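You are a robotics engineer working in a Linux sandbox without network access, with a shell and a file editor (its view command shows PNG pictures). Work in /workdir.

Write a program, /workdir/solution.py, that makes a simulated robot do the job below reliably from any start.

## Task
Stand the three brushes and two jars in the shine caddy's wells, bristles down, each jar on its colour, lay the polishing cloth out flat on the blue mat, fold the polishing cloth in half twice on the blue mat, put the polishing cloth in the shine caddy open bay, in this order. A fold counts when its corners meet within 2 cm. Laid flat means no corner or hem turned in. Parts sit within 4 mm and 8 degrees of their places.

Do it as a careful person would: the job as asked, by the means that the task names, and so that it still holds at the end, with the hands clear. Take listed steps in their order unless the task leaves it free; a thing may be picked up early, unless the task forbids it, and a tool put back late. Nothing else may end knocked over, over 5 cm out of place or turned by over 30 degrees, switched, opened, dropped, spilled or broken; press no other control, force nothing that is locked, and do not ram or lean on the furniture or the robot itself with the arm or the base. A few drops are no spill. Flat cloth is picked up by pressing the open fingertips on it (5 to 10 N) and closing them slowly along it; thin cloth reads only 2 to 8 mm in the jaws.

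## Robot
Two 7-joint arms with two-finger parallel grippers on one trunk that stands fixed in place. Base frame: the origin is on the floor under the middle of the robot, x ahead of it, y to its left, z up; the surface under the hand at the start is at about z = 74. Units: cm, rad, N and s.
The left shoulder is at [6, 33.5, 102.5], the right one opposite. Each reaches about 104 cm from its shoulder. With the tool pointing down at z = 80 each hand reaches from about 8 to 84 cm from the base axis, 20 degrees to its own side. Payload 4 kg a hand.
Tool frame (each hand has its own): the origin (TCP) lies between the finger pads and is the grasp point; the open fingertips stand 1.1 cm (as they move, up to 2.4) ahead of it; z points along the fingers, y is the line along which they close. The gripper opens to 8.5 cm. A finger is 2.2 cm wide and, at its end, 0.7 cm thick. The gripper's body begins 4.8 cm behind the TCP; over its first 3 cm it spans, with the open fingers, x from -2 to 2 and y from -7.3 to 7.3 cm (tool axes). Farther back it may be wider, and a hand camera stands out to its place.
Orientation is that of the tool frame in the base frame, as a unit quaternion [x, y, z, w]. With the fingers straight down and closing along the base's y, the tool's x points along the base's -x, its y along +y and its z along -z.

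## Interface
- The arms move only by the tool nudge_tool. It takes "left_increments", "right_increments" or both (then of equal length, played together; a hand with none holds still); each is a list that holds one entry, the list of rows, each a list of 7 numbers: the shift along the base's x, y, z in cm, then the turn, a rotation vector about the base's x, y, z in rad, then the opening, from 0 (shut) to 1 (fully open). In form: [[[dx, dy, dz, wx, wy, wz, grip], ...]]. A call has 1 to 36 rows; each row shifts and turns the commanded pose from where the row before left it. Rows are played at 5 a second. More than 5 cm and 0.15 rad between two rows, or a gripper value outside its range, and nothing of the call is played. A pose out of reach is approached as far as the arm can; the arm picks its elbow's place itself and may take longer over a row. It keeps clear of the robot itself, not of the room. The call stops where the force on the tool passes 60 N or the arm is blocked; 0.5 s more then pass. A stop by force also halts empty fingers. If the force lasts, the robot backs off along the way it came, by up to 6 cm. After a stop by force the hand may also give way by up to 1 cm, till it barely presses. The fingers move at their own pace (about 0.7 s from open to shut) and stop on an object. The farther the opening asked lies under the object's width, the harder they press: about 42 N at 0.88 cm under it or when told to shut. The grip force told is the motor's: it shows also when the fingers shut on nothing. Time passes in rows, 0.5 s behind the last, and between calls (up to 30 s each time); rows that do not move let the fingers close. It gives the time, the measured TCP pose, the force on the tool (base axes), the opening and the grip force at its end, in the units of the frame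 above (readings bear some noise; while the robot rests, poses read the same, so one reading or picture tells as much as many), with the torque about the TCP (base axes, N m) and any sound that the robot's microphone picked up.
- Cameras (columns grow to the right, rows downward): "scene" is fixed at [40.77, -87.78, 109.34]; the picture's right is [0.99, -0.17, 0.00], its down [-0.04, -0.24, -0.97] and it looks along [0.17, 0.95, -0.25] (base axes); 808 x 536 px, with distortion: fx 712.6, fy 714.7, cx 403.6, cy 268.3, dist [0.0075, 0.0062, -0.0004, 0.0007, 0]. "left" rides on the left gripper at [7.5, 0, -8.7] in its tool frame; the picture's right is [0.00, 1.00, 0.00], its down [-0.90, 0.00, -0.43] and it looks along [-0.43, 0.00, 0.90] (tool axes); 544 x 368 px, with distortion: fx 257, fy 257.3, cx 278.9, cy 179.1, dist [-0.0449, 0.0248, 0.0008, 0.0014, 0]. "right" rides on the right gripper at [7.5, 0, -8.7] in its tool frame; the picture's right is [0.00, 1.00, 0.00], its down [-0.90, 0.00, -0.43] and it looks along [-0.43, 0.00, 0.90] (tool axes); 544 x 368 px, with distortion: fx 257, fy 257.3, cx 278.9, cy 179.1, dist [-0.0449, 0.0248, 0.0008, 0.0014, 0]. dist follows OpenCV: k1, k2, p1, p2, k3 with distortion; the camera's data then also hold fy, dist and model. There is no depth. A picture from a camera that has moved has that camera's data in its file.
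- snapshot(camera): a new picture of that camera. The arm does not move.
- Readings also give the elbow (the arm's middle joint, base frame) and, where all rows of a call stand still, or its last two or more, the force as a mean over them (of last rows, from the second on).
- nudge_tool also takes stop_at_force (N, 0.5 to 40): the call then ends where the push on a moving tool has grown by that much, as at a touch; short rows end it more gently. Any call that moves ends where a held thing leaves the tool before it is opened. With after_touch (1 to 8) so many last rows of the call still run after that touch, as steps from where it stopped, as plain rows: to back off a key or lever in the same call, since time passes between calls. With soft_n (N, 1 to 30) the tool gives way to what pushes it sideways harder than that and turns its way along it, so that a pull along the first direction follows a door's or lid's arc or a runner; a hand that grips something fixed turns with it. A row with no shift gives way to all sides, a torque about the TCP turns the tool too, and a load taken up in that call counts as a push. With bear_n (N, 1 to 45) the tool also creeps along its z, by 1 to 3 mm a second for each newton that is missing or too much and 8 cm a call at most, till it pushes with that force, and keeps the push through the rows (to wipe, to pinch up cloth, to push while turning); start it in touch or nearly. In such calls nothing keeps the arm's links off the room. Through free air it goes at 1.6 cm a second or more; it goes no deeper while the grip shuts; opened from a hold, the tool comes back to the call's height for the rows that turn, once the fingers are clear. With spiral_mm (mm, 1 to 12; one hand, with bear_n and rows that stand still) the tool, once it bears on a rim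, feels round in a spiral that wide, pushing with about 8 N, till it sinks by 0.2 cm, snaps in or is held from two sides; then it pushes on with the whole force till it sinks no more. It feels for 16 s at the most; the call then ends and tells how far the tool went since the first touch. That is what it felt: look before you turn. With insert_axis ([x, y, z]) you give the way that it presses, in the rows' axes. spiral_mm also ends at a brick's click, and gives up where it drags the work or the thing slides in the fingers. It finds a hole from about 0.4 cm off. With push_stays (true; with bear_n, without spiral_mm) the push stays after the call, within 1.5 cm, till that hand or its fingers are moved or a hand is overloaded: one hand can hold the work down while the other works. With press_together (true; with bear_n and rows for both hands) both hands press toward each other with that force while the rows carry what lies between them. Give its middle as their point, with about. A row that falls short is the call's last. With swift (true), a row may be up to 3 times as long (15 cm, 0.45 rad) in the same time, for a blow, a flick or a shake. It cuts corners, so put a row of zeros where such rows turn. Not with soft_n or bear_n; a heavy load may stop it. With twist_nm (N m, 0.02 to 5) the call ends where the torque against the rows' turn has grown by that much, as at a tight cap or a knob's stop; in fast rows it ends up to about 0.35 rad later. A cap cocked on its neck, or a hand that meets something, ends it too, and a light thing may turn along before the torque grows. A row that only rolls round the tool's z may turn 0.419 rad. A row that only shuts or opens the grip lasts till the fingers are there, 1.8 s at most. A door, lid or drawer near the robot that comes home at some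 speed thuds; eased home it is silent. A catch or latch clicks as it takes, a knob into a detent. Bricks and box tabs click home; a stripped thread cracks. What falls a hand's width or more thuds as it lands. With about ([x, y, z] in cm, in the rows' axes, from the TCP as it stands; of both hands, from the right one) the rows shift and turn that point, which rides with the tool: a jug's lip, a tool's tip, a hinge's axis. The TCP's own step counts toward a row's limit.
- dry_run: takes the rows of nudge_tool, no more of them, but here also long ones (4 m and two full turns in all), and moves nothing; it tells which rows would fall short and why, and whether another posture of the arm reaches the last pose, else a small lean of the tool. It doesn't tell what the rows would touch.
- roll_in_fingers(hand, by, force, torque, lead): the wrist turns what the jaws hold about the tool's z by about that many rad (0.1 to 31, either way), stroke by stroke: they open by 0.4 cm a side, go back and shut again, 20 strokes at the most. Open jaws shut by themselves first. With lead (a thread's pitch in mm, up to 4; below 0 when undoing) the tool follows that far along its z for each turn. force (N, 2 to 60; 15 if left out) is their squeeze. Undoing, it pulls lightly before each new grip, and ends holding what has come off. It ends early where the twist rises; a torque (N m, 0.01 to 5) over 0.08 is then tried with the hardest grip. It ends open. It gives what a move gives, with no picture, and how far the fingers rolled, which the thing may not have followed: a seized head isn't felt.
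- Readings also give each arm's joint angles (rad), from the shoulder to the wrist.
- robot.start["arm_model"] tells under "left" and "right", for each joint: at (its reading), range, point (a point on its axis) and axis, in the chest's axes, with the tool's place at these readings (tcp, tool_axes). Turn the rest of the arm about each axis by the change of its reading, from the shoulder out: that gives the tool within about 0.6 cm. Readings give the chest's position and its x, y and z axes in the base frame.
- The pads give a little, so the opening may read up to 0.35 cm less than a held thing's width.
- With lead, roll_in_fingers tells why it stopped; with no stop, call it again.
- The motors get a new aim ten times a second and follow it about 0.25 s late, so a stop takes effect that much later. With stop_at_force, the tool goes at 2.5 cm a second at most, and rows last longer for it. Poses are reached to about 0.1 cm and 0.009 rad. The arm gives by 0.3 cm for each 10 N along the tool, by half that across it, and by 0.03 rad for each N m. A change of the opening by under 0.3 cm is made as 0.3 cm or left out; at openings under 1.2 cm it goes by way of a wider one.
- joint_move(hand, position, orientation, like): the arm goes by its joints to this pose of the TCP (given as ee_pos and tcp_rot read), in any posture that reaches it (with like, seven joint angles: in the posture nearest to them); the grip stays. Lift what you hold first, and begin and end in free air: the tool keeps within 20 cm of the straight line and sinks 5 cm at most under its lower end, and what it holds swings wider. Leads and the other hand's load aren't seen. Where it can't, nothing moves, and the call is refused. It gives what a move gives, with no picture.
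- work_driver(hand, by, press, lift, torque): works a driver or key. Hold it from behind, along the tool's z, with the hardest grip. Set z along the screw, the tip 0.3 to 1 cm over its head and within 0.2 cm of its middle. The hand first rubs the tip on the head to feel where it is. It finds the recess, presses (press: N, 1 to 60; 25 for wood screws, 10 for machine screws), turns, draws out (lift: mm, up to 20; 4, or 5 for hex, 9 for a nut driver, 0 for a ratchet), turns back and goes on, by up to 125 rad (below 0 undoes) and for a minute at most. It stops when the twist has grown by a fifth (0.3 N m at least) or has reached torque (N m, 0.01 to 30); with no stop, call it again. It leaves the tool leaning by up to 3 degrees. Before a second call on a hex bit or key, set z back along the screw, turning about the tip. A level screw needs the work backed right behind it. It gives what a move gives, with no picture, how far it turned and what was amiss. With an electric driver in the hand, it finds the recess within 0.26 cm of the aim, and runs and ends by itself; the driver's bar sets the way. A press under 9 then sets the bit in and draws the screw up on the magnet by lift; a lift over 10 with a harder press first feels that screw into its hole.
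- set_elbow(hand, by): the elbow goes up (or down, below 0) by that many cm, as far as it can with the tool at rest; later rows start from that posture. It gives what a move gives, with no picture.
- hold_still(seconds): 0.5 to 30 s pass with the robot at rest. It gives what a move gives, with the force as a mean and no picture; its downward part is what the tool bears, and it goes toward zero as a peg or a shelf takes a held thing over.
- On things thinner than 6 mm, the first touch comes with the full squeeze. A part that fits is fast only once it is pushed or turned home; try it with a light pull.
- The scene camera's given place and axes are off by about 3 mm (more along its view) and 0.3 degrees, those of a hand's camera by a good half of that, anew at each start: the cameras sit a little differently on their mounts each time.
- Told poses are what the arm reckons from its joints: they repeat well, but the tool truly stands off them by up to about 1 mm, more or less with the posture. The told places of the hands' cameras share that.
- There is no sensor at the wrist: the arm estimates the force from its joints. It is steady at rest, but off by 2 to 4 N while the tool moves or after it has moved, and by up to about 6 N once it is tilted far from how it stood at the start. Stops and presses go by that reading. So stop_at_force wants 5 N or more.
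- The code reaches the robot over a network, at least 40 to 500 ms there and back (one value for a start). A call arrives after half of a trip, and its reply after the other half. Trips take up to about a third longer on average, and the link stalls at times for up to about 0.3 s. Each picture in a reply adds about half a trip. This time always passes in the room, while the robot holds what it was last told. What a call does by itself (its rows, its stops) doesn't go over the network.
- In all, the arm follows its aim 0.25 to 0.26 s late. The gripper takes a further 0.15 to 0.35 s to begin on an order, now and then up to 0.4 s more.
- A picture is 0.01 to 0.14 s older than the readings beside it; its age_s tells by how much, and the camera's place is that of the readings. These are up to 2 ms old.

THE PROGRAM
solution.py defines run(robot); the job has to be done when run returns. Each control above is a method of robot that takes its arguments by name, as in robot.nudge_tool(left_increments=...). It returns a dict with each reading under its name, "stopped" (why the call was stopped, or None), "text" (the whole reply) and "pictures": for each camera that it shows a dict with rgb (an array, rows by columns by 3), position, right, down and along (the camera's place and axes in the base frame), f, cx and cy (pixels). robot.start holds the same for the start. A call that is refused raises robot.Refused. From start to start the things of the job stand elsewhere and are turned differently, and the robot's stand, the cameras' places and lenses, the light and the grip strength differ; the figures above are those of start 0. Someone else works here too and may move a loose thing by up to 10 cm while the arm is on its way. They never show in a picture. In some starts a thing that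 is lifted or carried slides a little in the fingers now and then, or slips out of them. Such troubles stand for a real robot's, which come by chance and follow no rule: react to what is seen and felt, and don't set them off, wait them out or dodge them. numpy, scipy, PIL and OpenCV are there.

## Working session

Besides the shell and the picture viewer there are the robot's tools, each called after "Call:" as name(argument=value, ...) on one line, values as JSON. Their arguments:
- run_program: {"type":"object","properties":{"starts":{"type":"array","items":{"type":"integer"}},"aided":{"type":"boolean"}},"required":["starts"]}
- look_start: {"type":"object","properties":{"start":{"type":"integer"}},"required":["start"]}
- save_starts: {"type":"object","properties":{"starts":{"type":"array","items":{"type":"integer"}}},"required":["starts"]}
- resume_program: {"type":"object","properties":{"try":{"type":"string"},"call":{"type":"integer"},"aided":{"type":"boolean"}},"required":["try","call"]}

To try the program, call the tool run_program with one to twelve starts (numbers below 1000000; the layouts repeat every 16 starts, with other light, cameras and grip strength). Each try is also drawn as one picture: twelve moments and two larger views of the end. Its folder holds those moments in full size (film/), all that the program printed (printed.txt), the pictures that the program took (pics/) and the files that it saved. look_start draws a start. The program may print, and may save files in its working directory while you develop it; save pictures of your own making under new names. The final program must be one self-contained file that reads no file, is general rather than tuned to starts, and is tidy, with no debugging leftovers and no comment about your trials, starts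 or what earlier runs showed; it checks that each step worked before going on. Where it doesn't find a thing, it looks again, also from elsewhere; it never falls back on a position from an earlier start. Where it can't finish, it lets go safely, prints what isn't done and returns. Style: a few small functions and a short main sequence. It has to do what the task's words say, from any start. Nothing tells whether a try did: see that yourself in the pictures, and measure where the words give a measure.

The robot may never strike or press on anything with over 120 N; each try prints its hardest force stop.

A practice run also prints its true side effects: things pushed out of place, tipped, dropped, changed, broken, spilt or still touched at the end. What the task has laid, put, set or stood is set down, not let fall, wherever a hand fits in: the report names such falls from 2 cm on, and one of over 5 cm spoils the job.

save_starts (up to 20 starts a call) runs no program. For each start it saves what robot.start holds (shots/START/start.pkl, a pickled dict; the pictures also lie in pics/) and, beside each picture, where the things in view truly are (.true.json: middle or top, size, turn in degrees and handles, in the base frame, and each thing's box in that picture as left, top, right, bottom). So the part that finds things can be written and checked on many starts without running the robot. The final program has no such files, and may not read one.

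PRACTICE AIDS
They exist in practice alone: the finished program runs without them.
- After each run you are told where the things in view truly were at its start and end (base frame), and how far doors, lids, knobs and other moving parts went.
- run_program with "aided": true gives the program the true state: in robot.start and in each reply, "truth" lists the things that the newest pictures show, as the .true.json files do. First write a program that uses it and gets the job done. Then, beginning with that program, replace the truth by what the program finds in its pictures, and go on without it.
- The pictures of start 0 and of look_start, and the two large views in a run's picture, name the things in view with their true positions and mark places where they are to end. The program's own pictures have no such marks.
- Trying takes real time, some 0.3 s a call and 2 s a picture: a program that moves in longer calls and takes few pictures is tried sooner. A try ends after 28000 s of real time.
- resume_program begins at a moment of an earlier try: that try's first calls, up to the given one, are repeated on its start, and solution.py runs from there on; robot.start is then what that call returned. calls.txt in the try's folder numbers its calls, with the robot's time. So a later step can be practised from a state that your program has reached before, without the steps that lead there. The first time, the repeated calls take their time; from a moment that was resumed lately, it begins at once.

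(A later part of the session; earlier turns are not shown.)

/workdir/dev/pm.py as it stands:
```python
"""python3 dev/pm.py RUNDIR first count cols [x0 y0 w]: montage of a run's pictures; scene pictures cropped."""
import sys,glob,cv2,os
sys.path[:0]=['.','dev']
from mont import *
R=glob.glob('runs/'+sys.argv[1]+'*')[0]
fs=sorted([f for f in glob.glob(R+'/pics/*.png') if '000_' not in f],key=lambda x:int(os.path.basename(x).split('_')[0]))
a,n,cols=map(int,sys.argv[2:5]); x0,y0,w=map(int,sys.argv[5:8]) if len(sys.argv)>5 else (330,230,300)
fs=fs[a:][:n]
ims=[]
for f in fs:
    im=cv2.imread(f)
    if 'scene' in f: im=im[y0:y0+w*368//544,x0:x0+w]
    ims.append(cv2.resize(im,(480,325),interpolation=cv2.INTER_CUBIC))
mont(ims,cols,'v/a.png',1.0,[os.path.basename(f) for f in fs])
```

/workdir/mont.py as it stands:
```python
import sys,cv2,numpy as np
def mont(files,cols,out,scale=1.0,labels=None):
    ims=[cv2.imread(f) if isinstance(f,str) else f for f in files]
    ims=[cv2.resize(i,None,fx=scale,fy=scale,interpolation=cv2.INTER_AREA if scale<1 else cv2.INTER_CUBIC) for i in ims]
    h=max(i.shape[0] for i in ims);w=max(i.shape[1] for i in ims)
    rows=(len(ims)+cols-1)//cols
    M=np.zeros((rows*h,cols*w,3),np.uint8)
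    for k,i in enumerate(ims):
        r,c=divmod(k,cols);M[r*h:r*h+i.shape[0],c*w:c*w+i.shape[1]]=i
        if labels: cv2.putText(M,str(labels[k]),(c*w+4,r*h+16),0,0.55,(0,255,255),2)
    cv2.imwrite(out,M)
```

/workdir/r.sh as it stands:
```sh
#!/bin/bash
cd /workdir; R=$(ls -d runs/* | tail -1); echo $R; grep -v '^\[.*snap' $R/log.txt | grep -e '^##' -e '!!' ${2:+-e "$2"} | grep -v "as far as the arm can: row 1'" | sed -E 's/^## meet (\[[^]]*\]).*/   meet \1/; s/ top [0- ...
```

Call:
resume_program(try="061_start11", call=81, aided=true)

```text
start 11: the program ran to its end; ended at 203 s after 49 calls; force stops 0; side effects: polishing cloth is still touched; picture: runs/080_start11/film.png
truly, at the start (base frame, cm): black cream jar middle [65.2, -23.6, 76.9], turned 0.0 degrees; brown cream jar middle [57.4, -23.6, 76.9], turned 0.0 degrees; dauber brush middle [71.8, -23.3, 78.7], turned -90.0 degrees; dauber brush middle [71.8, -31.3, 78.7], turned -90.0 degrees; shine brush middle [61.2, -31.3, 76.8], turned 0.0 degrees; polishing cloth middle [78.1, -6.7, 76.0], its own corners [[73.6, 1.4, 74.2], [69.3, -7.6, 74.5], [84.9, -9.7, 74.2], [84.1, 0.9, 74.3]], 24% lying open; blue mat top [70.8, 3.0, 74.1], turned -90.0 degrees; shine caddy open bay top [64.3, -27.3, 74.8], turned 0.0 degrees; navy cream jar middle [57.3, 26.3, 76.1], turned -90.0 degrees; thumb nut middle [55.8, -41.2, 74.7], turned -90.0 degrees; suede brush middle [68.3, 26.3, 76.0], turned -2.0 degrees; spacer middle [55.8, -46.8, 75.7], turned -90.0 degrees; thumb nut middle [62.0, -41.2, 74.7], turned -90.0 degrees; spacer middle [62.0, -46.8, 75.7], turned -90.0 degrees; sole brush middle [56.3, -56.5, 76.0], turned -88.0 degrees; thumb nut middle [68.2, -41.2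, 74.7], turned -90.0 degrees
truly, at the end (base frame, cm): black cream jar middle [65.2, -23.6, 76.9], turned 0.0 degrees; brown cream jar middle [57.4, -23.6, 76.9], turned 0.0 degrees; dauber brush middle [71.8, -23.3, 78.7], turned -90.0 degrees; dauber brush middle [71.8, -31.3, 78.7], turned -90.0 degrees; shine brush middle [61.2, -31.3, 76.8], turned 0.0 degrees; polishing cloth middle [61.5, 6.8, 79.0], its own corners [[47.4, -6.4, 74.7], [71.1, -4.8, 91.4], [71.2, 19.8, 89.9], [46.4, 18.2, 73.7]], 77% lying open; suede brush middle [68.3, 26.3, 76.0], turned -2.0 degrees; lace box middle [81.0, 26.3, 75.3], turned 2.0 degrees; navy cream jar middle [57.3, 26.3, 76.1], turned -90.0 degrees; shiny stud middle [95.4, 4.8, 90.8], turned -90.0 degrees; shine caddy middle [71.0, -27.3, 75.4], turned 0.0 degrees; shiny stud middle [100.3, 16.3, 90.8], turned -90.0 degrees; brown carton back top flap middle [76.7, 44.0, 75.2], turned to 0.0 degrees (shut 90.0, open 0.0); shiny stud middle [100.9, -1.2, 90.8], turned -90.0 degrees; football boot middle [98.3, 6.1, 82.0], turned -90.0 degrees; shiny stud middle [95.3, -17.0, 76.7], turned -90.0 degrees
truly, parts that move: brown carton right bottom flap turns from 90 (shut) to 0 (open) degrees: -0 at the start, -0 to -0 on the way, -0 at the end; brown carton back bottom flap turns from 90 (shut) to 0 (open) degrees: 0 at the start, 0 to 0 on the way, 0 at the end; brown carton right wall turns from 90 (shut) to 0 (open) degrees: 2 at the start, 2 to 2 on the way, 2 at the end; brown carton back wall turns from 90 (shut) to 0 (open) degrees: 178 at the start, 178 to 178 on the way, 178 at the end; brown carton back top flap turns from 90 (shut) to 0 (open) degrees: 0 at the start, 0 to 0 on the way, 0 at the end
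```

```bash
cd /workdir; ./r.sh 40 | cut -c1-190
```

```text
runs/080_start11
## look {} [[85.8, -8.5, 74.5], [53.5, -9.7, 74.2], [53.5, 15.9, 74.2], [85.8, 16.1, 74.2]] open 0.98 edges [32.3 25.6 32.3 24.6]
## STEP flat
## meet flat [[85.8, -8.5, 74.5], [53.5, -9.7, 74.2], [53.5, 15.9, 74.2], [85.8, 16.1, 74.2]] open 0.98
## box flat [69.8  3.4] [32.7 24.9 31.7 24.8] [0.8 0.  0.3 0.1] [25.4 33.3] 800 [[53.8, 15.5], [53.5, -9.5]]
## overhang [-4.67 -4.44]
## meet slid [[80.3, -8.5, 74.5], [47.8, -9.9, 73.5], [47.5, 15.6, 73.6], [79.8, 16.2, 74.2]] open 0.98
## overhang [1.6 1.1]
## w 0.16 0.16
## meet gripped [[80.3, -8.5, 74.5], [48.2, -9.5, 75.9], [49.1, 15.1, 75.6], [79.8, 16.2, 74.2]] open 0.96
## meet hang [[43.9, -6.0, 77.3], [46.0, -4.8, 109.9], [46.2, 19.8, 108.4], [46.9, 18.3, 75.8]] open 0.1
## no end
## meet comb [[48.0, -6.5, 67.4], [65.9, -4.8, 91.4], [66.0, 19.8, 89.9], [47.8, 17.9, 66.2]] open 0.56
## end 17.75 0.55 6.0 0.2
## meet comb [[47.9, -6.6, 68.4], [66.6, -4.8, 91.5], [66.7, 19.9, 90.0], [47.5, 18.0, 67.1]] open 0.58
## end 18.5 0.35 5.8 1.1
## meet comb [[47.9, -6.4, 68.7], [67.3, -4.7, 91.4], [67.5, 19.8, 90.0], [47.6, 17.8, 67.7]] open 0.6
## end 19.25 0.55 5.9 0.7
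## meet comb [[47.5, -6.6, 70.2], [68.1, -4.7, 91.4], [68.2, 19.8, 89.9], [46.8, 18.0, 69.1]] open 0.68
## end 20.0 0.35 5.95 0.7
## meet comb [[47.4, -6.5, 70.3], [68.9, -4.8, 91.4], [69.0, 19.8, 90.0], [46.8, 17.9, 69.3]] open 0.69
## end 20.75 0.7 6.05 0.5
## meet comb [[46.9, -6.4, 72.3], [69.6, -4.8, 91.4], [69.8, 19.8, 89.9], [46.2, 18.0, 71.3]] open 0.73
## end 21.5 1.7 5.9 -1.8
## meet comb [[47.1, -6.4, 74.3], [70.4, -4.8, 91.4], [70.5, 19.9, 90.0], [46.4, 18.2, 72.8]] open 0.75
## end 22.25 2.15 5.6 -0.7
## meet comb [[47.4, -6.4, 74.7], [71.1, -4.8, 91.4], [71.2, 19.8, 89.9], [46.4, 18.2, 73.6]] open 0.77
```

```bash
cd /workdir; ls runs/080_start11/pics | tr '\n' ' '; python3 dev/pm.py 080 3 6 3 330 230 300; grep -E '^\[' runs/080_start11/log.txt | grep -v snap | cut -c1-260 | sed -n 9,17p
```

```text
107_left.json 107_left.png 108_scene.json 108_scene.png 116_left.json 116_left.png 117_scene.json 117_scene.png 125_left.json 125_left.png 126_right.json 126_right.png 128_scene.json 128_scene.png 130_scene.json 130_scene.png 133_left.json 133_left.png 134_scene.json 134_scene.png 136_left.json 136_left.png 137_scene.json 137_scene.png 139_left.json 139_left.png 140_scene.json 140_scene.png 142_left.json 142_left.png 143_scene.json 143_scene.png 145_left.json 145_left.png 146_scene.json 146_scene.png 148_left.json 148_left.png 149_scene.json 149_scene.png 151_left.json 151_left.png 152_scene.json 152_scene.png 154_left.json 154_left.png 155_scene.json 155_scene.png [13] t=166.6/18
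[14] t=167.4/19
[15] t=175.8/23 l p=[45.29, 14.96, 76.87] a=[-90, 47, 66] f=[0.0, 1.2, 2.5] gap=7.52 e=[40, 58, 105] q=[-0.6, 1.5, -0.4, 2.4, 1.0, -1.2, 2.2] r p=[45.46, -8.63, 76.97] a=[91, 6, -66] f=[1.4, -1.5, -0.8] gap=7.52 e=[27, 0, 117] q=[1.0, 1.2, -0.1, 2.4, 2.3, 1.5,
[16] t=178.2/25 l p=[46.75, 14.94, 77.57] a=[-89, 48, 76] f=[0.8, 2.5, 0.6] gap=7.52 e=[39, 59, 102] q=[-0.6, 1.6, -0.4, 2.4, 1.1, -1.3, 2.3] r p=[46.91, -8.64, 77.69] a=[91, 6, -76] f=[1.1, -1.4, -2.0] gap=7.52 e=[26, 3, 111] q=[1.1, 1.4, -0.0, 2.4, 2.2, 1.7,
[17] t=179.5/27 l p=[46.34, 14.89, 76.5] a=[-89, 48, 76] f=[0.4, 2.2, 0.5] gap=2.36 e=[39, 59, 100] q=[-0.6, 1.6, -0.4, 2.4, 1.1, -1.3, 2.3] r p=[46.45, -8.63, 76.64] a=[91, 5, -76] f=[2.0, -1.3, -1.2] gap=2.4 e=[26, 3, 110] q=[1.1, 1.4, -0.0, 2.4, 2.2, 1.7, -
[18] t=180.8/29 l p=[47.68, 14.92, 76.76] a=[-89, 48, 76] f=[0.1, -0.2, 1.1] gap=2.36 e=[40, 58, 102] q=[-0.6, 1.6, -0.4, 2.3, 1.1, -1.3, 2.3] r p=[47.87, -8.64, 76.9] a=[91, 5, -76] f=[-0.3, -3.0, -1.4] gap=2.4 e=[27, 3, 111] q=[1.1, 1.4, 0.0, 2.3, 2.2, 1.7, 
[21] t=182.1/33 l p=[47.45, 14.9, 76.01] a=[-89, 48, 76] f=[1.2, 1.6, 1.5] gap=0.16 e=[39, 58, 101] q=[-0.6, 1.6, -0.4, 2.3, 1.1, -1.3, 2.3] r p=[47.64, -8.67, 76.06] a=[91, 5, -76] f=[1.0, -2.0, -1.9] gap=0.16 e=[27, 3, 110] q=[1.1, 1.4, -0.0, 2.3, 2.2, 1.7, 
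[23] t=188.2/50 l p=[45.92, 19.62, 110.01] a=[-90, 48, 10] f=[1.2, 0.4, -0.3] gap=0.16 e=[21, 65, 125] q=[-1.1, 1.0, -1.9, 1.8, 0.4, 1.0, 1.0] r p=[45.92, -3.85, 110.51] a=[90, 5, -10] f=[0.9, -1.4, -0.1] gap=0.16 e=[21, -31, 142] q=[0.2, 0.4, -0.7, 1.3, 0.3, 
[25] t=192.4/64 l p=[60.8, 19.6, 96.04] a=[-90, 48, 5] f=[1.2, 1.0, 0.9] gap=0.16 e=[34, 62, 116] q=[-0.8, 1.3, -1.5, 1.4, 0.6, 1.1, 1.2] r p=[60.92, -3.89, 96.51] a=[90, 5, -5] f=[-0.8, -0.4, -0.1] gap=0.16 e=[36, -28, 132] q=[0.2, 0.8, -0.6, 1.0, 0.4, 1.3, 0
```

View /workdir/v/a.png

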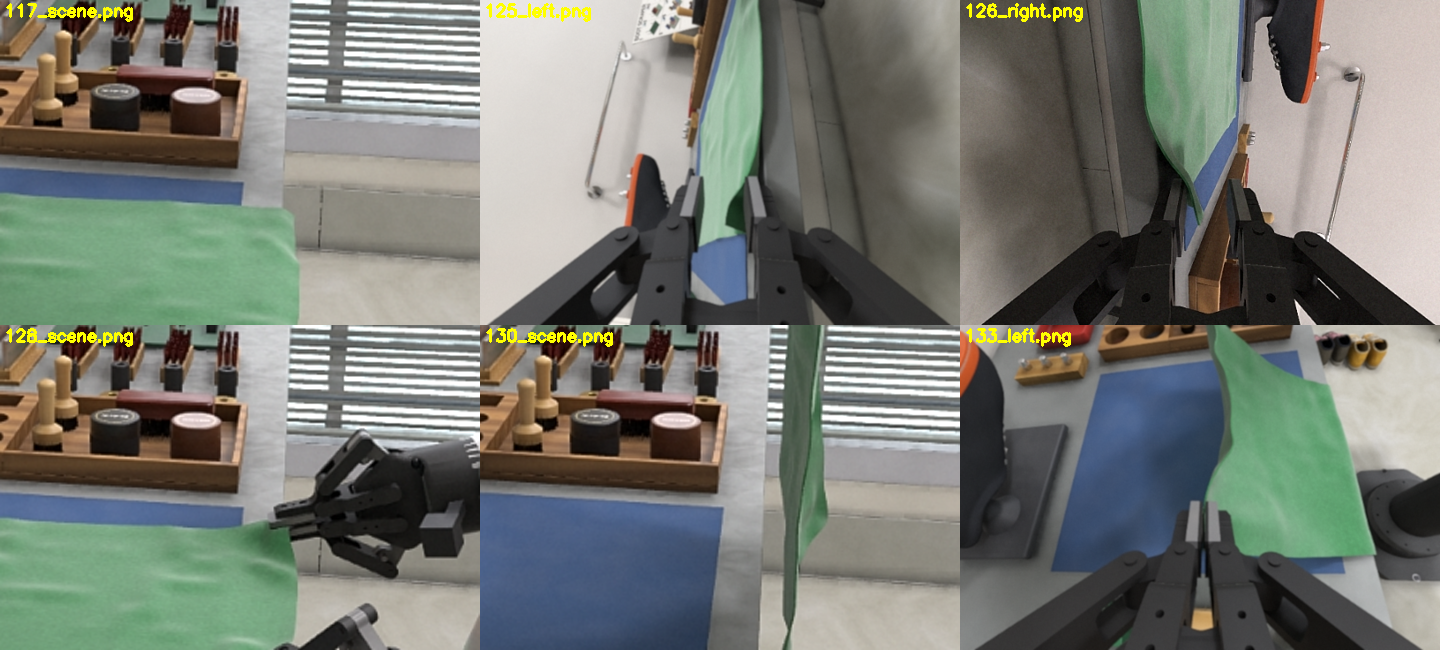

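```bash
cd /workdir && ls && wc -l src/*.py && cat src/motion.py
```

```text
crop.py
dev
lg.sh
mk.sh
mont.py
pics
pl.sh
r.sh
runs
shots
show.py
sl.sh
solution.py
src
start0
v
  537 src/cloth.py
  117 src/fold.py
  179 src/motion.py
  227 src/parts.py
  134 src/shapes.py
   74 src/vision.py
 1268 total
from collections import namedtuple

import cv2
import numpy as np
from scipy.optimize import least_squares
from scipy.spatial.transform import Rotation

HANDS = ("left", "right")
OTHER = {"left": "right", "right": "left"}
SIDE = {"left": 1, "right": -1}
TABLE = 74.0
MAT = TABLE + 0.1
OPEN = 8.5
WRIST_TO_TCP = 30.95
WRIST_REACH = 71.5
CAMERA_ON_TOP = Rotation.from_quat([1, 0, 0, 0])
UP = np.array([0.0, 0.0, 1.0])
CAMERA = np.array([7.5, 0.0, -8.7])


class Failed(Exception):
    """A step did not work out."""


# ---------------------------------------------------------------- geometry

def unit(v):
    return np.asarray(v, float) / (np.linalg.norm(v) + 1e-9)


def heading(degrees):
    return np.array([np.cos(np.radians(degrees)), np.sin(np.radians(degrees))])


def bearing(v):
    return np.degrees(np.arctan2(v[1], v[0]))


def wrap(degrees, period=360):
    return (degrees + period / 2) % period - period / 2


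def at(xy, z):
    return np.array([xy[0], xy[1], z], float)


def aim(yaw=0, lean=0, roll=0):
    """Tool pointing down, camera on the far side, leaning forward along the yaw (degrees)."""
    return Rotation.from_euler("ZXY", [yaw, roll, -lean], degrees=True) * CAMERA_ON_TOP


def angles(turn):
    yaw, roll, pitch = (turn * CAMERA_ON_TOP.inv()).as_euler("ZXY", degrees=True)
    return np.array([yaw, -pitch, roll])


def shoulder(hand):
    return np.array([6.0, 33.5 * SIDE[hand], 102.5])


def reaches(hand, point, turn):
    wrist = point - WRIST_TO_TCP * turn.apply(UP)
    return np.linalg.norm(wrist - shoulder(hand)) < WRIST_REACH


def least_lean(hand, points, yaw, least=0):
    """The smallest lean with which the hand reaches all the points, or None."""
    for lean in range(least, 56):
        if all(reaches(hand, p, aim(yaw, lean)) for p in points):
            return lean
    return None


def tip_ahead(gap):
    """How far the fingertips stand ahead of the TCP at this opening."""
    return 2.4 - 1.3 * (gap / OPEN) ** 2


# ---------------------------------------------------------------- arms

class Arms:
    """Moves both hands along straight legs and keeps track of their commanded poses."""

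    def __init__(self, robot):
        self.robot = robot
        self.reading = robot.start
        self.place, self.turn, self.gap = {}, {}, {}
        self.camera_shift = {hand: 0.0 for hand in HANDS}
        for hand in HANDS:
            self.sync(hand)
            self.gap[hand] = OPEN

    def sync(self, hand):
        self.place[hand] = self.tcp(hand)
        self.turn[hand] = Rotation.from_quat(self.reading[hand + "_tcp_rot"])

    def tcp(self, hand):
        return np.array(self.reading[hand + "_ee_pos"], float)

    def width(self, hand):
        return self.reading[hand + "_finger_gap"]

    def force(self, hand):
        return np.array(self.reading[hand + "_ft_force"], float)

    def look(self, camera):
        picture = dict(self.robot.snapshot(camera=camera)["pictures"][camera])
        picture["position"] = np.array(picture["position"]) + self.camera_shift.get(camera, 0) * np.array(picture["right"])
        return picture

    def play(self, rows, **options):
        """Plays rows for one or both hands; True if all of them were played in full."""
        for first in range(0, len(next(iter(rows.values()))), 36):
            part = {hand: np.array(own[first:first + 36], float) for hand, own in rows.items()}
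            self.reading = self.robot.nudge_tool(
                **{hand + "_increments": [own.tolist()] for hand, own in part.items()}, **options)
            cut = bool(self.reading["stopped"]) or "out of reach" in self.reading["text"]
            for hand, own in part.items():
                self.place[hand] = self.place[hand] + own[:, :3].sum(0)
                for row in own:
                    self.turn[hand] = Rotation.from_rotvec(row[3:6]) * self.turn[hand]
                self.gap[hand] = own[-1, 6] * OPEN
                if cut or np.linalg.norm(self.place[hand] - self.tcp(hand)) > 0.8:
                    self.sync(hand)
            if cut:
                return False
        return True

    def move(self, *legs, step=4.0, ease=False, rest=0, **options):
        """Each leg maps hands to (place, turn, gap), where None or a missing item means no change."""
        hands = [hand for hand in HANDS if any(hand in leg for leg in legs)]
        now = {hand: (self.place[hand], self.turn[hand], self.gap[hand]) for hand in hands}
        rows = {hand: [] for hand in hands}
        for leg in legs:
            goal = {hand: [old if new is None else new for old, new in
                           zip(now[hand], [*leg.get(hand, ()), None, None, None])] for hand in hands}
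            changes = {hand: self.change(now[hand], goal[hand]) for hand in hands}
            count = max(max(1, np.linalg.norm(c[:3]) / step, np.linalg.norm(c[3:]) / 0.143) for c in changes.values())
            share = np.linspace(0, 1, int(np.ceil(count * (1.6 if ease else 1))) + 1)
            if ease:
                share = (1 - np.cos(np.pi * share)) / 2
            for hand in hands:
                rows[hand] += [[*part * changes[hand], goal[hand][2] / OPEN] for part in np.diff(share)]
            now = goal
        for hand in hands:
            rows[hand] += [[0] * 6 + [now[hand][2] / OPEN]] * rest
        return self.play(rows, **options)

    @staticmethod
    def change(start, goal):
        """The shift and the turn that lead from one pose to another."""
        return np.r_[np.subtract(goal[0], start[0]), (goal[1] * start[1].inv()).as_rotvec()]

    def raise_elbows(self, hands=HANDS):
        for hand in hands:
            self.reading = self.robot.set_elbow(hand=hand, by=30)

    def fell_short(self):
        return not self.reading["stopped"] or "blocked" in self.reading["text"]

    def twisted(self, hand):
        joints = self.reading[hand + "_joint angles"]
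        return abs(joints[4]) > 1.6 or abs(joints[6]) > 2.4

    def untwist(self, hand, place, turn):
        """Brings an arm whose wrist has flipped over back to its usual posture, at a pose in free air."""
        print("## untwist", hand, self.reading[hand + "_joint angles"])
        try:
            self.reading = self.robot.joint_move(hand=hand, position=list(place), orientation=turn.as_quat().tolist(),
                                                 like=[0, 0.5, 0, 1.7, 0, 0.6, 0])
        except self.robot.Refused:
            print("## refused")
        self.sync(hand)

    def turn_cameras_up(self):
        """Half a turn of each wrist, the way its joint allows, so that leaning lifts the camera."""
        self.play({hand: [[0, 0, 0, 0, 0, np.sign(self.reading[hand + "_joint angles"][6]) * SIDE[hand] * np.pi / 8, 1]] * 8
                   for hand in HANDS})
```

```bash
cd /workdir && cat src/fold.py && cat dev/e40.py && cat dev/dbg.py && cat mk.sh
```

```text
# ---------------------------------------------------------------- folding the cloth and putting it away

OVERHANG = 1.7
GRIP_DEPTH = 2.0


def show_box(cloth, what):
    frame = cloth.frame()
    print("## box", what, frame.mean(0).round(1), sides_of(frame).round(1), cloth.distance(frame).round(1), np.round(sorted(cv2.minAreaRect(cloth.outline.astype(np.float32))[1]), 1), round(area(cloth.outline)), frame[1:3].round(1).tolist())


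def slide(arms, spot, shift, by=0):
    """Presses the left hand's open fingertips on the flat cloth and takes it along by a shift and a turn."""
    lean = least_lean("left", [at(spot, MAT + 8), at(spot + shift, MAT + 8)], 0, 5)
    reach(arms, {"left": (tcp_over(spot, aim(-by / 2, lean), 8) + 5 * UP, aim(-by / 2, lean), 8)})
    touch(arms, "left", spot, aim(-by / 2, lean), 8, 2.5)
    start = arms.place["left"] - 0.25 * UP
    reach(arms, {"left": (start,)}, {"left": (start + at(shift, -0.05), aim(by / 2, lean))}, step=0.6, rest=1)
    reach(arms, {"left": (arms.place["left"] + 6 * UP,)})


def near_end(arms, mat, y):
    """The frame of the cloth as seen from above its near end."""
    return Cloth(survey(arms, "left", np.array([mat.edge + 10, y])), mat, MAT + 0.15).frame()


def slide_to_edge(arms, mat, frame):
    """Slides the flat cloth till its near hem juts evenly over the table's edge; its frame."""
    for _ in range(4):
        near, far = frame[1:3].mean(0), frame[[0, 3]].mean(0)
        shift, askew = mat.edge - OVERHANG - near[0], bearing(frame[1] - frame[2]) - 90
        print("## overhang", (mat.edge - frame[1:3, 0]).round(2))
        if abs(shift) < 0.4 and abs(askew) < 2.5:
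            return frame
        if shift < -0.4:
            slide(arms, near + 3.8 * unit(far - near), np.array([shift - 0.2, 24 * np.radians(askew)]), -askew)
        else:
            slide(arms, far + 3.8 * unit(near - far), np.array([shift + 0.2 if abs(askew) < 2.5 else 4, 0]))
        frame = near_end(arms, mat, near[1])
        meet(arms, "slid")
    raise Failed("the cloth could not be slid to the table's edge")


def holding_end(width, middle, height, tilt, yaw=0, gap=None, apart=0, hands=HANDS):
    """The hands at the corners of the cloth's end, their pads in one plane that is tilted away from the robot."""
    along = at(np.sin(np.radians(tilt)) * heading(yaw), -np.cos(np.radians(tilt)))
    poses = {}
    for hand, inset, back, lean in (("left", 1.9, 0.4, 48), ("right", 1.4, 0, np.clip(40 - 1.4 * width, 5, 22))):
        tips = at(middle + SIDE[hand] * (width / 2 - inset + apart) * heading(yaw + 90), MAT + height) - back * along
        poses[hand] = (*tips_at(tips, aim(yaw - 90 * SIDE[hand], lean, tilt * SIDE[hand])), gap)
    return {hand: poses[hand] for hand in hands}


def take_end(arms, mat, frame, thickness, hands=HANDS):
    """Takes all layers of the end that juts over the table's edge by their faces; the width and the y of that end."""
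    left, right = frame[1:3]
    width, y, yaw = np.linalg.norm(left - right), (left[1] + right[1]) / 2, np.clip(bearing(left - right) - 90, -3, 3)
    depth = (left[0] + right[0]) / 2 + GRIP_DEPTH - mat.edge

    def pose(ahead, height, tilt=76, gap=None, apart=0):
        return holding_end(width, np.array([mat.edge + ahead, y]), height, tilt, yaw, gap, apart, hands)

    arms.raise_elbows(hands)
    reach(arms, pose(5, 18, 35, 7.5, 2), pose(1, 5.5, 55), pose(-1.6, 2.0, 66), step=3)
    reach(arms, pose(-2.0, -0.3), pose(0.3, -0.3), pose(0.3, 1.3), pose(-0.1, 3.0), step=1.2)
    reach(arms, pose(-0.2, 2.5, gap=5), pose(-0.5, 2.0, gap=2.4), rest=2, step=1)
    reach(arms, pose(depth + 0.2, 2.2), rest=1, step=0.5)
    for hand in hands: arms.look(hand)
    arms.move(pose(depth, 1.4, gap=0), rest=2)
    print("## w", arms.width("left"), arms.width("right"))
    meet(arms, "gripped")
    if not all(holds_cloth(arms, hand, thickness) for hand in hands):
        arms.move(pose(depth, 1.8, gap=2.4), rest=2)
        reach(arms, pose(-2.5, 3, 55), pose(2, 18, 20, apart=4), step=2)
        raise Failed("the fingers did not get all layers")
    return width, y


def leave_end(arms, width, middle, height, tilt, yaw=0):
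    """Opens the fingers a little and draws them back off the cloth's end."""
    arms.move({hand: (None, None, 1.6) for hand in HANDS}, rest=1)
    back = middle - 3.5 * np.sin(np.radians(tilt + 10)) * heading(yaw)
    reach(arms, holding_end(width, back, height + 2.2, tilt, yaw), step=1)
    reach(arms, holding_end(width, back + 4 * heading(yaw), 16, 15, yaw, apart=4))


def lying_end(cloth, limit, width):
    """The middle of the end that lies nearer to the robot than the limit, and the way into the cloth from there."""
    rim = cloth.outline[cloth.outline[:, 0] < limit]
    if len(rim) < 100 or abs(np.ptp(rim[:, 1]) - width) > 3:
        raise Failed("the cloth's lower end is not in sight")
    left, right = (rim[np.argmax(rim @ [-1, side])] for side in (1, -1))
    return (left + right) / 2, np.clip(bearing(left - right) - 90, -10, 10)


def fold_across(arms, mat, frame):
    """Draws the cloth's far hem up over the table's edge till only a little juts out, and lays the near hem on it."""
    width, y = take_end(arms, mat, frame, 0.1)
    y = np.clip(9, mat.middle[1] - 2, mat.left - 13.5)

    def pose(ahead, height, tilt):
        poses = (holding_end(width, np.array([mat.edge + ahead, y]), height, tilt + more) for more in range(40))
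        return next(pose for pose in poses if all(reaches(hand, *pose[hand][:2]) for hand in HANDS))

    reach(arms, {hand: (arms.place[hand] + [2, 0, 4],) for hand in HANDS}, pose(4, 20, 30), pose(-2.7, 34, 10), step=2, rest=3)
    meet(arms, "hang")
    reach(arms, pose(-2.7, 26, 10), pose(5, 23, 5), pose(12, 20, 5), step=1.5)
    for ahead in np.arange(17, 23, 0.75):
        reach(arms, pose(ahead, 15.5, 8), step=1, rest=1)
        picture = arms.look("left")
        try:
            end, yaw = lying_end(Cloth(picture, mat, MAT - 0.3), mat.edge + 4, width)
            print("## end", ahead, (mat.edge - end[0]).round(2), end[1].round(2), round(yaw, 1))
        except Failed: print("## no end")
        meet(arms, "comb")
def run(robot):
    arms = resume(robot)
    mat = Mat([71, 3.2], 20.8, 52.8, 49.1)
    arms.camera_shift = {'left': 0.08, 'right': 0.02}
    cloth = see(arms, mat, 'flat')
    fold_across(arms, mat, slide_to_edge(arms, mat, cloth.frame()))

# ---- debugging
import time, pickle
_log = open('log.txt', 'w')
def print(*a):
    _log.write(' '.join(map(str, a)) + '\n'); _log.flush()
np.set_printoptions(precision=2, suppress=True, legacy='1.25')
class Spy:
    def __init__(s, robot):
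        s.r = robot; s.n = 0; s.Refused = robot.Refused; s.start = robot.start; s.truth = robot.start.get('truth', []); s.t0 = time.time()
        if 'left_ee_pos' not in s.start: s.start = robot.hold_still(seconds=0.5)
    def __getattr__(s, name):
        def call(**kw):
            L = getattr(s.r, name)(**kw); s.n += 1
            s.truth = L.get('truth', [])
            if name == 'snapshot':
                print(f"[{s.n}] snap {kw['camera']}")
            elif 'time_s' in L:
                hs = [h for h in ('left', 'right') if h + '_increments' in kw]
                print(f"[{s.n}] t={L['time_s']}/{time.time()-s.t0:.0f}{' STOP' if L['stopped'] else ''}", *[f"{h[0]} p={L[h+'_ee_pos']} a={angles(Rotation.from_quat(L[h+'_tcp_rot'])).round().astype(int).tolist()} f={L[h+'_ft_force']} gap={L[h+'_finger_gap']} e={np.round(L[h+'_elbow']).astype(int).tolist()} q={np.round(L[h+'_joint angles'],1).tolist()}" for h in hs])
                extra = [l[:120] for l in L['text'].split('\n') if not l.startswith(('time_s', 'left_', 'right_', 'chest', 'left joints', 'right joints')) and 'as much as was asked' not in l and 'stops so far' not in l]
                if extra: print('   !!', extra)
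            return L
        return call
def truth(arms, name):
    return [t for t in arms.robot.truth if t['name'] == name]
def mark(arms, text, snap=True):
    if snap and 'truth' in arms.robot.r.start: arms.look('scene')
    t = truth(arms, 'polishing cloth')
    if not t: return print('##', text)
    c = np.array(t[0]['own_corners'])
    tips = {h: arms.tcp(h) + 1.6 * arms.turn[h].apply(UP) for h in HANDS if arms.gap[h] == 0}
    near = {h[0]: (int(np.argmin(np.linalg.norm(c - p, axis=1))), round(float(np.min(np.linalg.norm(c - p, axis=1))), 1)) for h, p in tips.items()}
    print('##', text, near, c.tolist(), 'open', t[0]['lies_open'], 'top', t[0]['top_z'], 'edges', np.linalg.norm(c - np.roll(c, -1, 0), axis=1).round(1))
def resume(robot):
    arms = Arms(Spy(robot))
    for h in HANDS: arms.gap[h] = 0 if arms.width(h) < 1 else min(OPEN, arms.width(h))
    return arms
def meet(arms, text, snap=True):
    if 'truth' not in arms.robot.r.start: return
    if snap: arms.look('scene')
    t = truth(arms, 'polishing cloth')
    if not t: return print('## meet', text, 'unseen')
    c = np.array(t[0]['own_corners'])
    print('## meet', text, *[f'{i}{j}={np.linalg.norm(c[i] - c[j]):.1f}' for i in range(4) for j in range(i) if np.linalg.norm(c[i] - c[j]) < 8], c.tolist(), 'open', t[0]['lies_open'])
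def true_pose(arms, pose, caddy=0):
    names = ('shine caddy',) if caddy else ('black cream jar', 'brown cream jar', 'dauber brush', 'shine brush')
    ts = [t for t in arms.robot.truth if t['name'] in names]
    if not ts: return ''
    t = min(ts, key=lambda t: np.linalg.norm(pose[:2] - t['centre'][:2]))
    return f"err {pose[:3] - [*t['centre'][:2], t['foot_top_z'][0]]} yaw {wrap(pose[3] - t['yaw'], 90):.1f} tilt {t['tilt']}"
def see(arms, mat, name):
    cloth = look_at_cloth(arms, mat); mark(arms, 'look'); print('## STEP', name); meet(arms, name, False); show_box(cloth, name)
    return cloth
#!/bin/bash
cd /workdir; cat src/motion.py src/vision.py src/shapes.py src/parts.py src/cloth.py $(ls src/fold.py 2>/dev/null) dev/dbg.py "$@" > solution.py; python3 -c "import solution" ; rm -f log.txt; date
```

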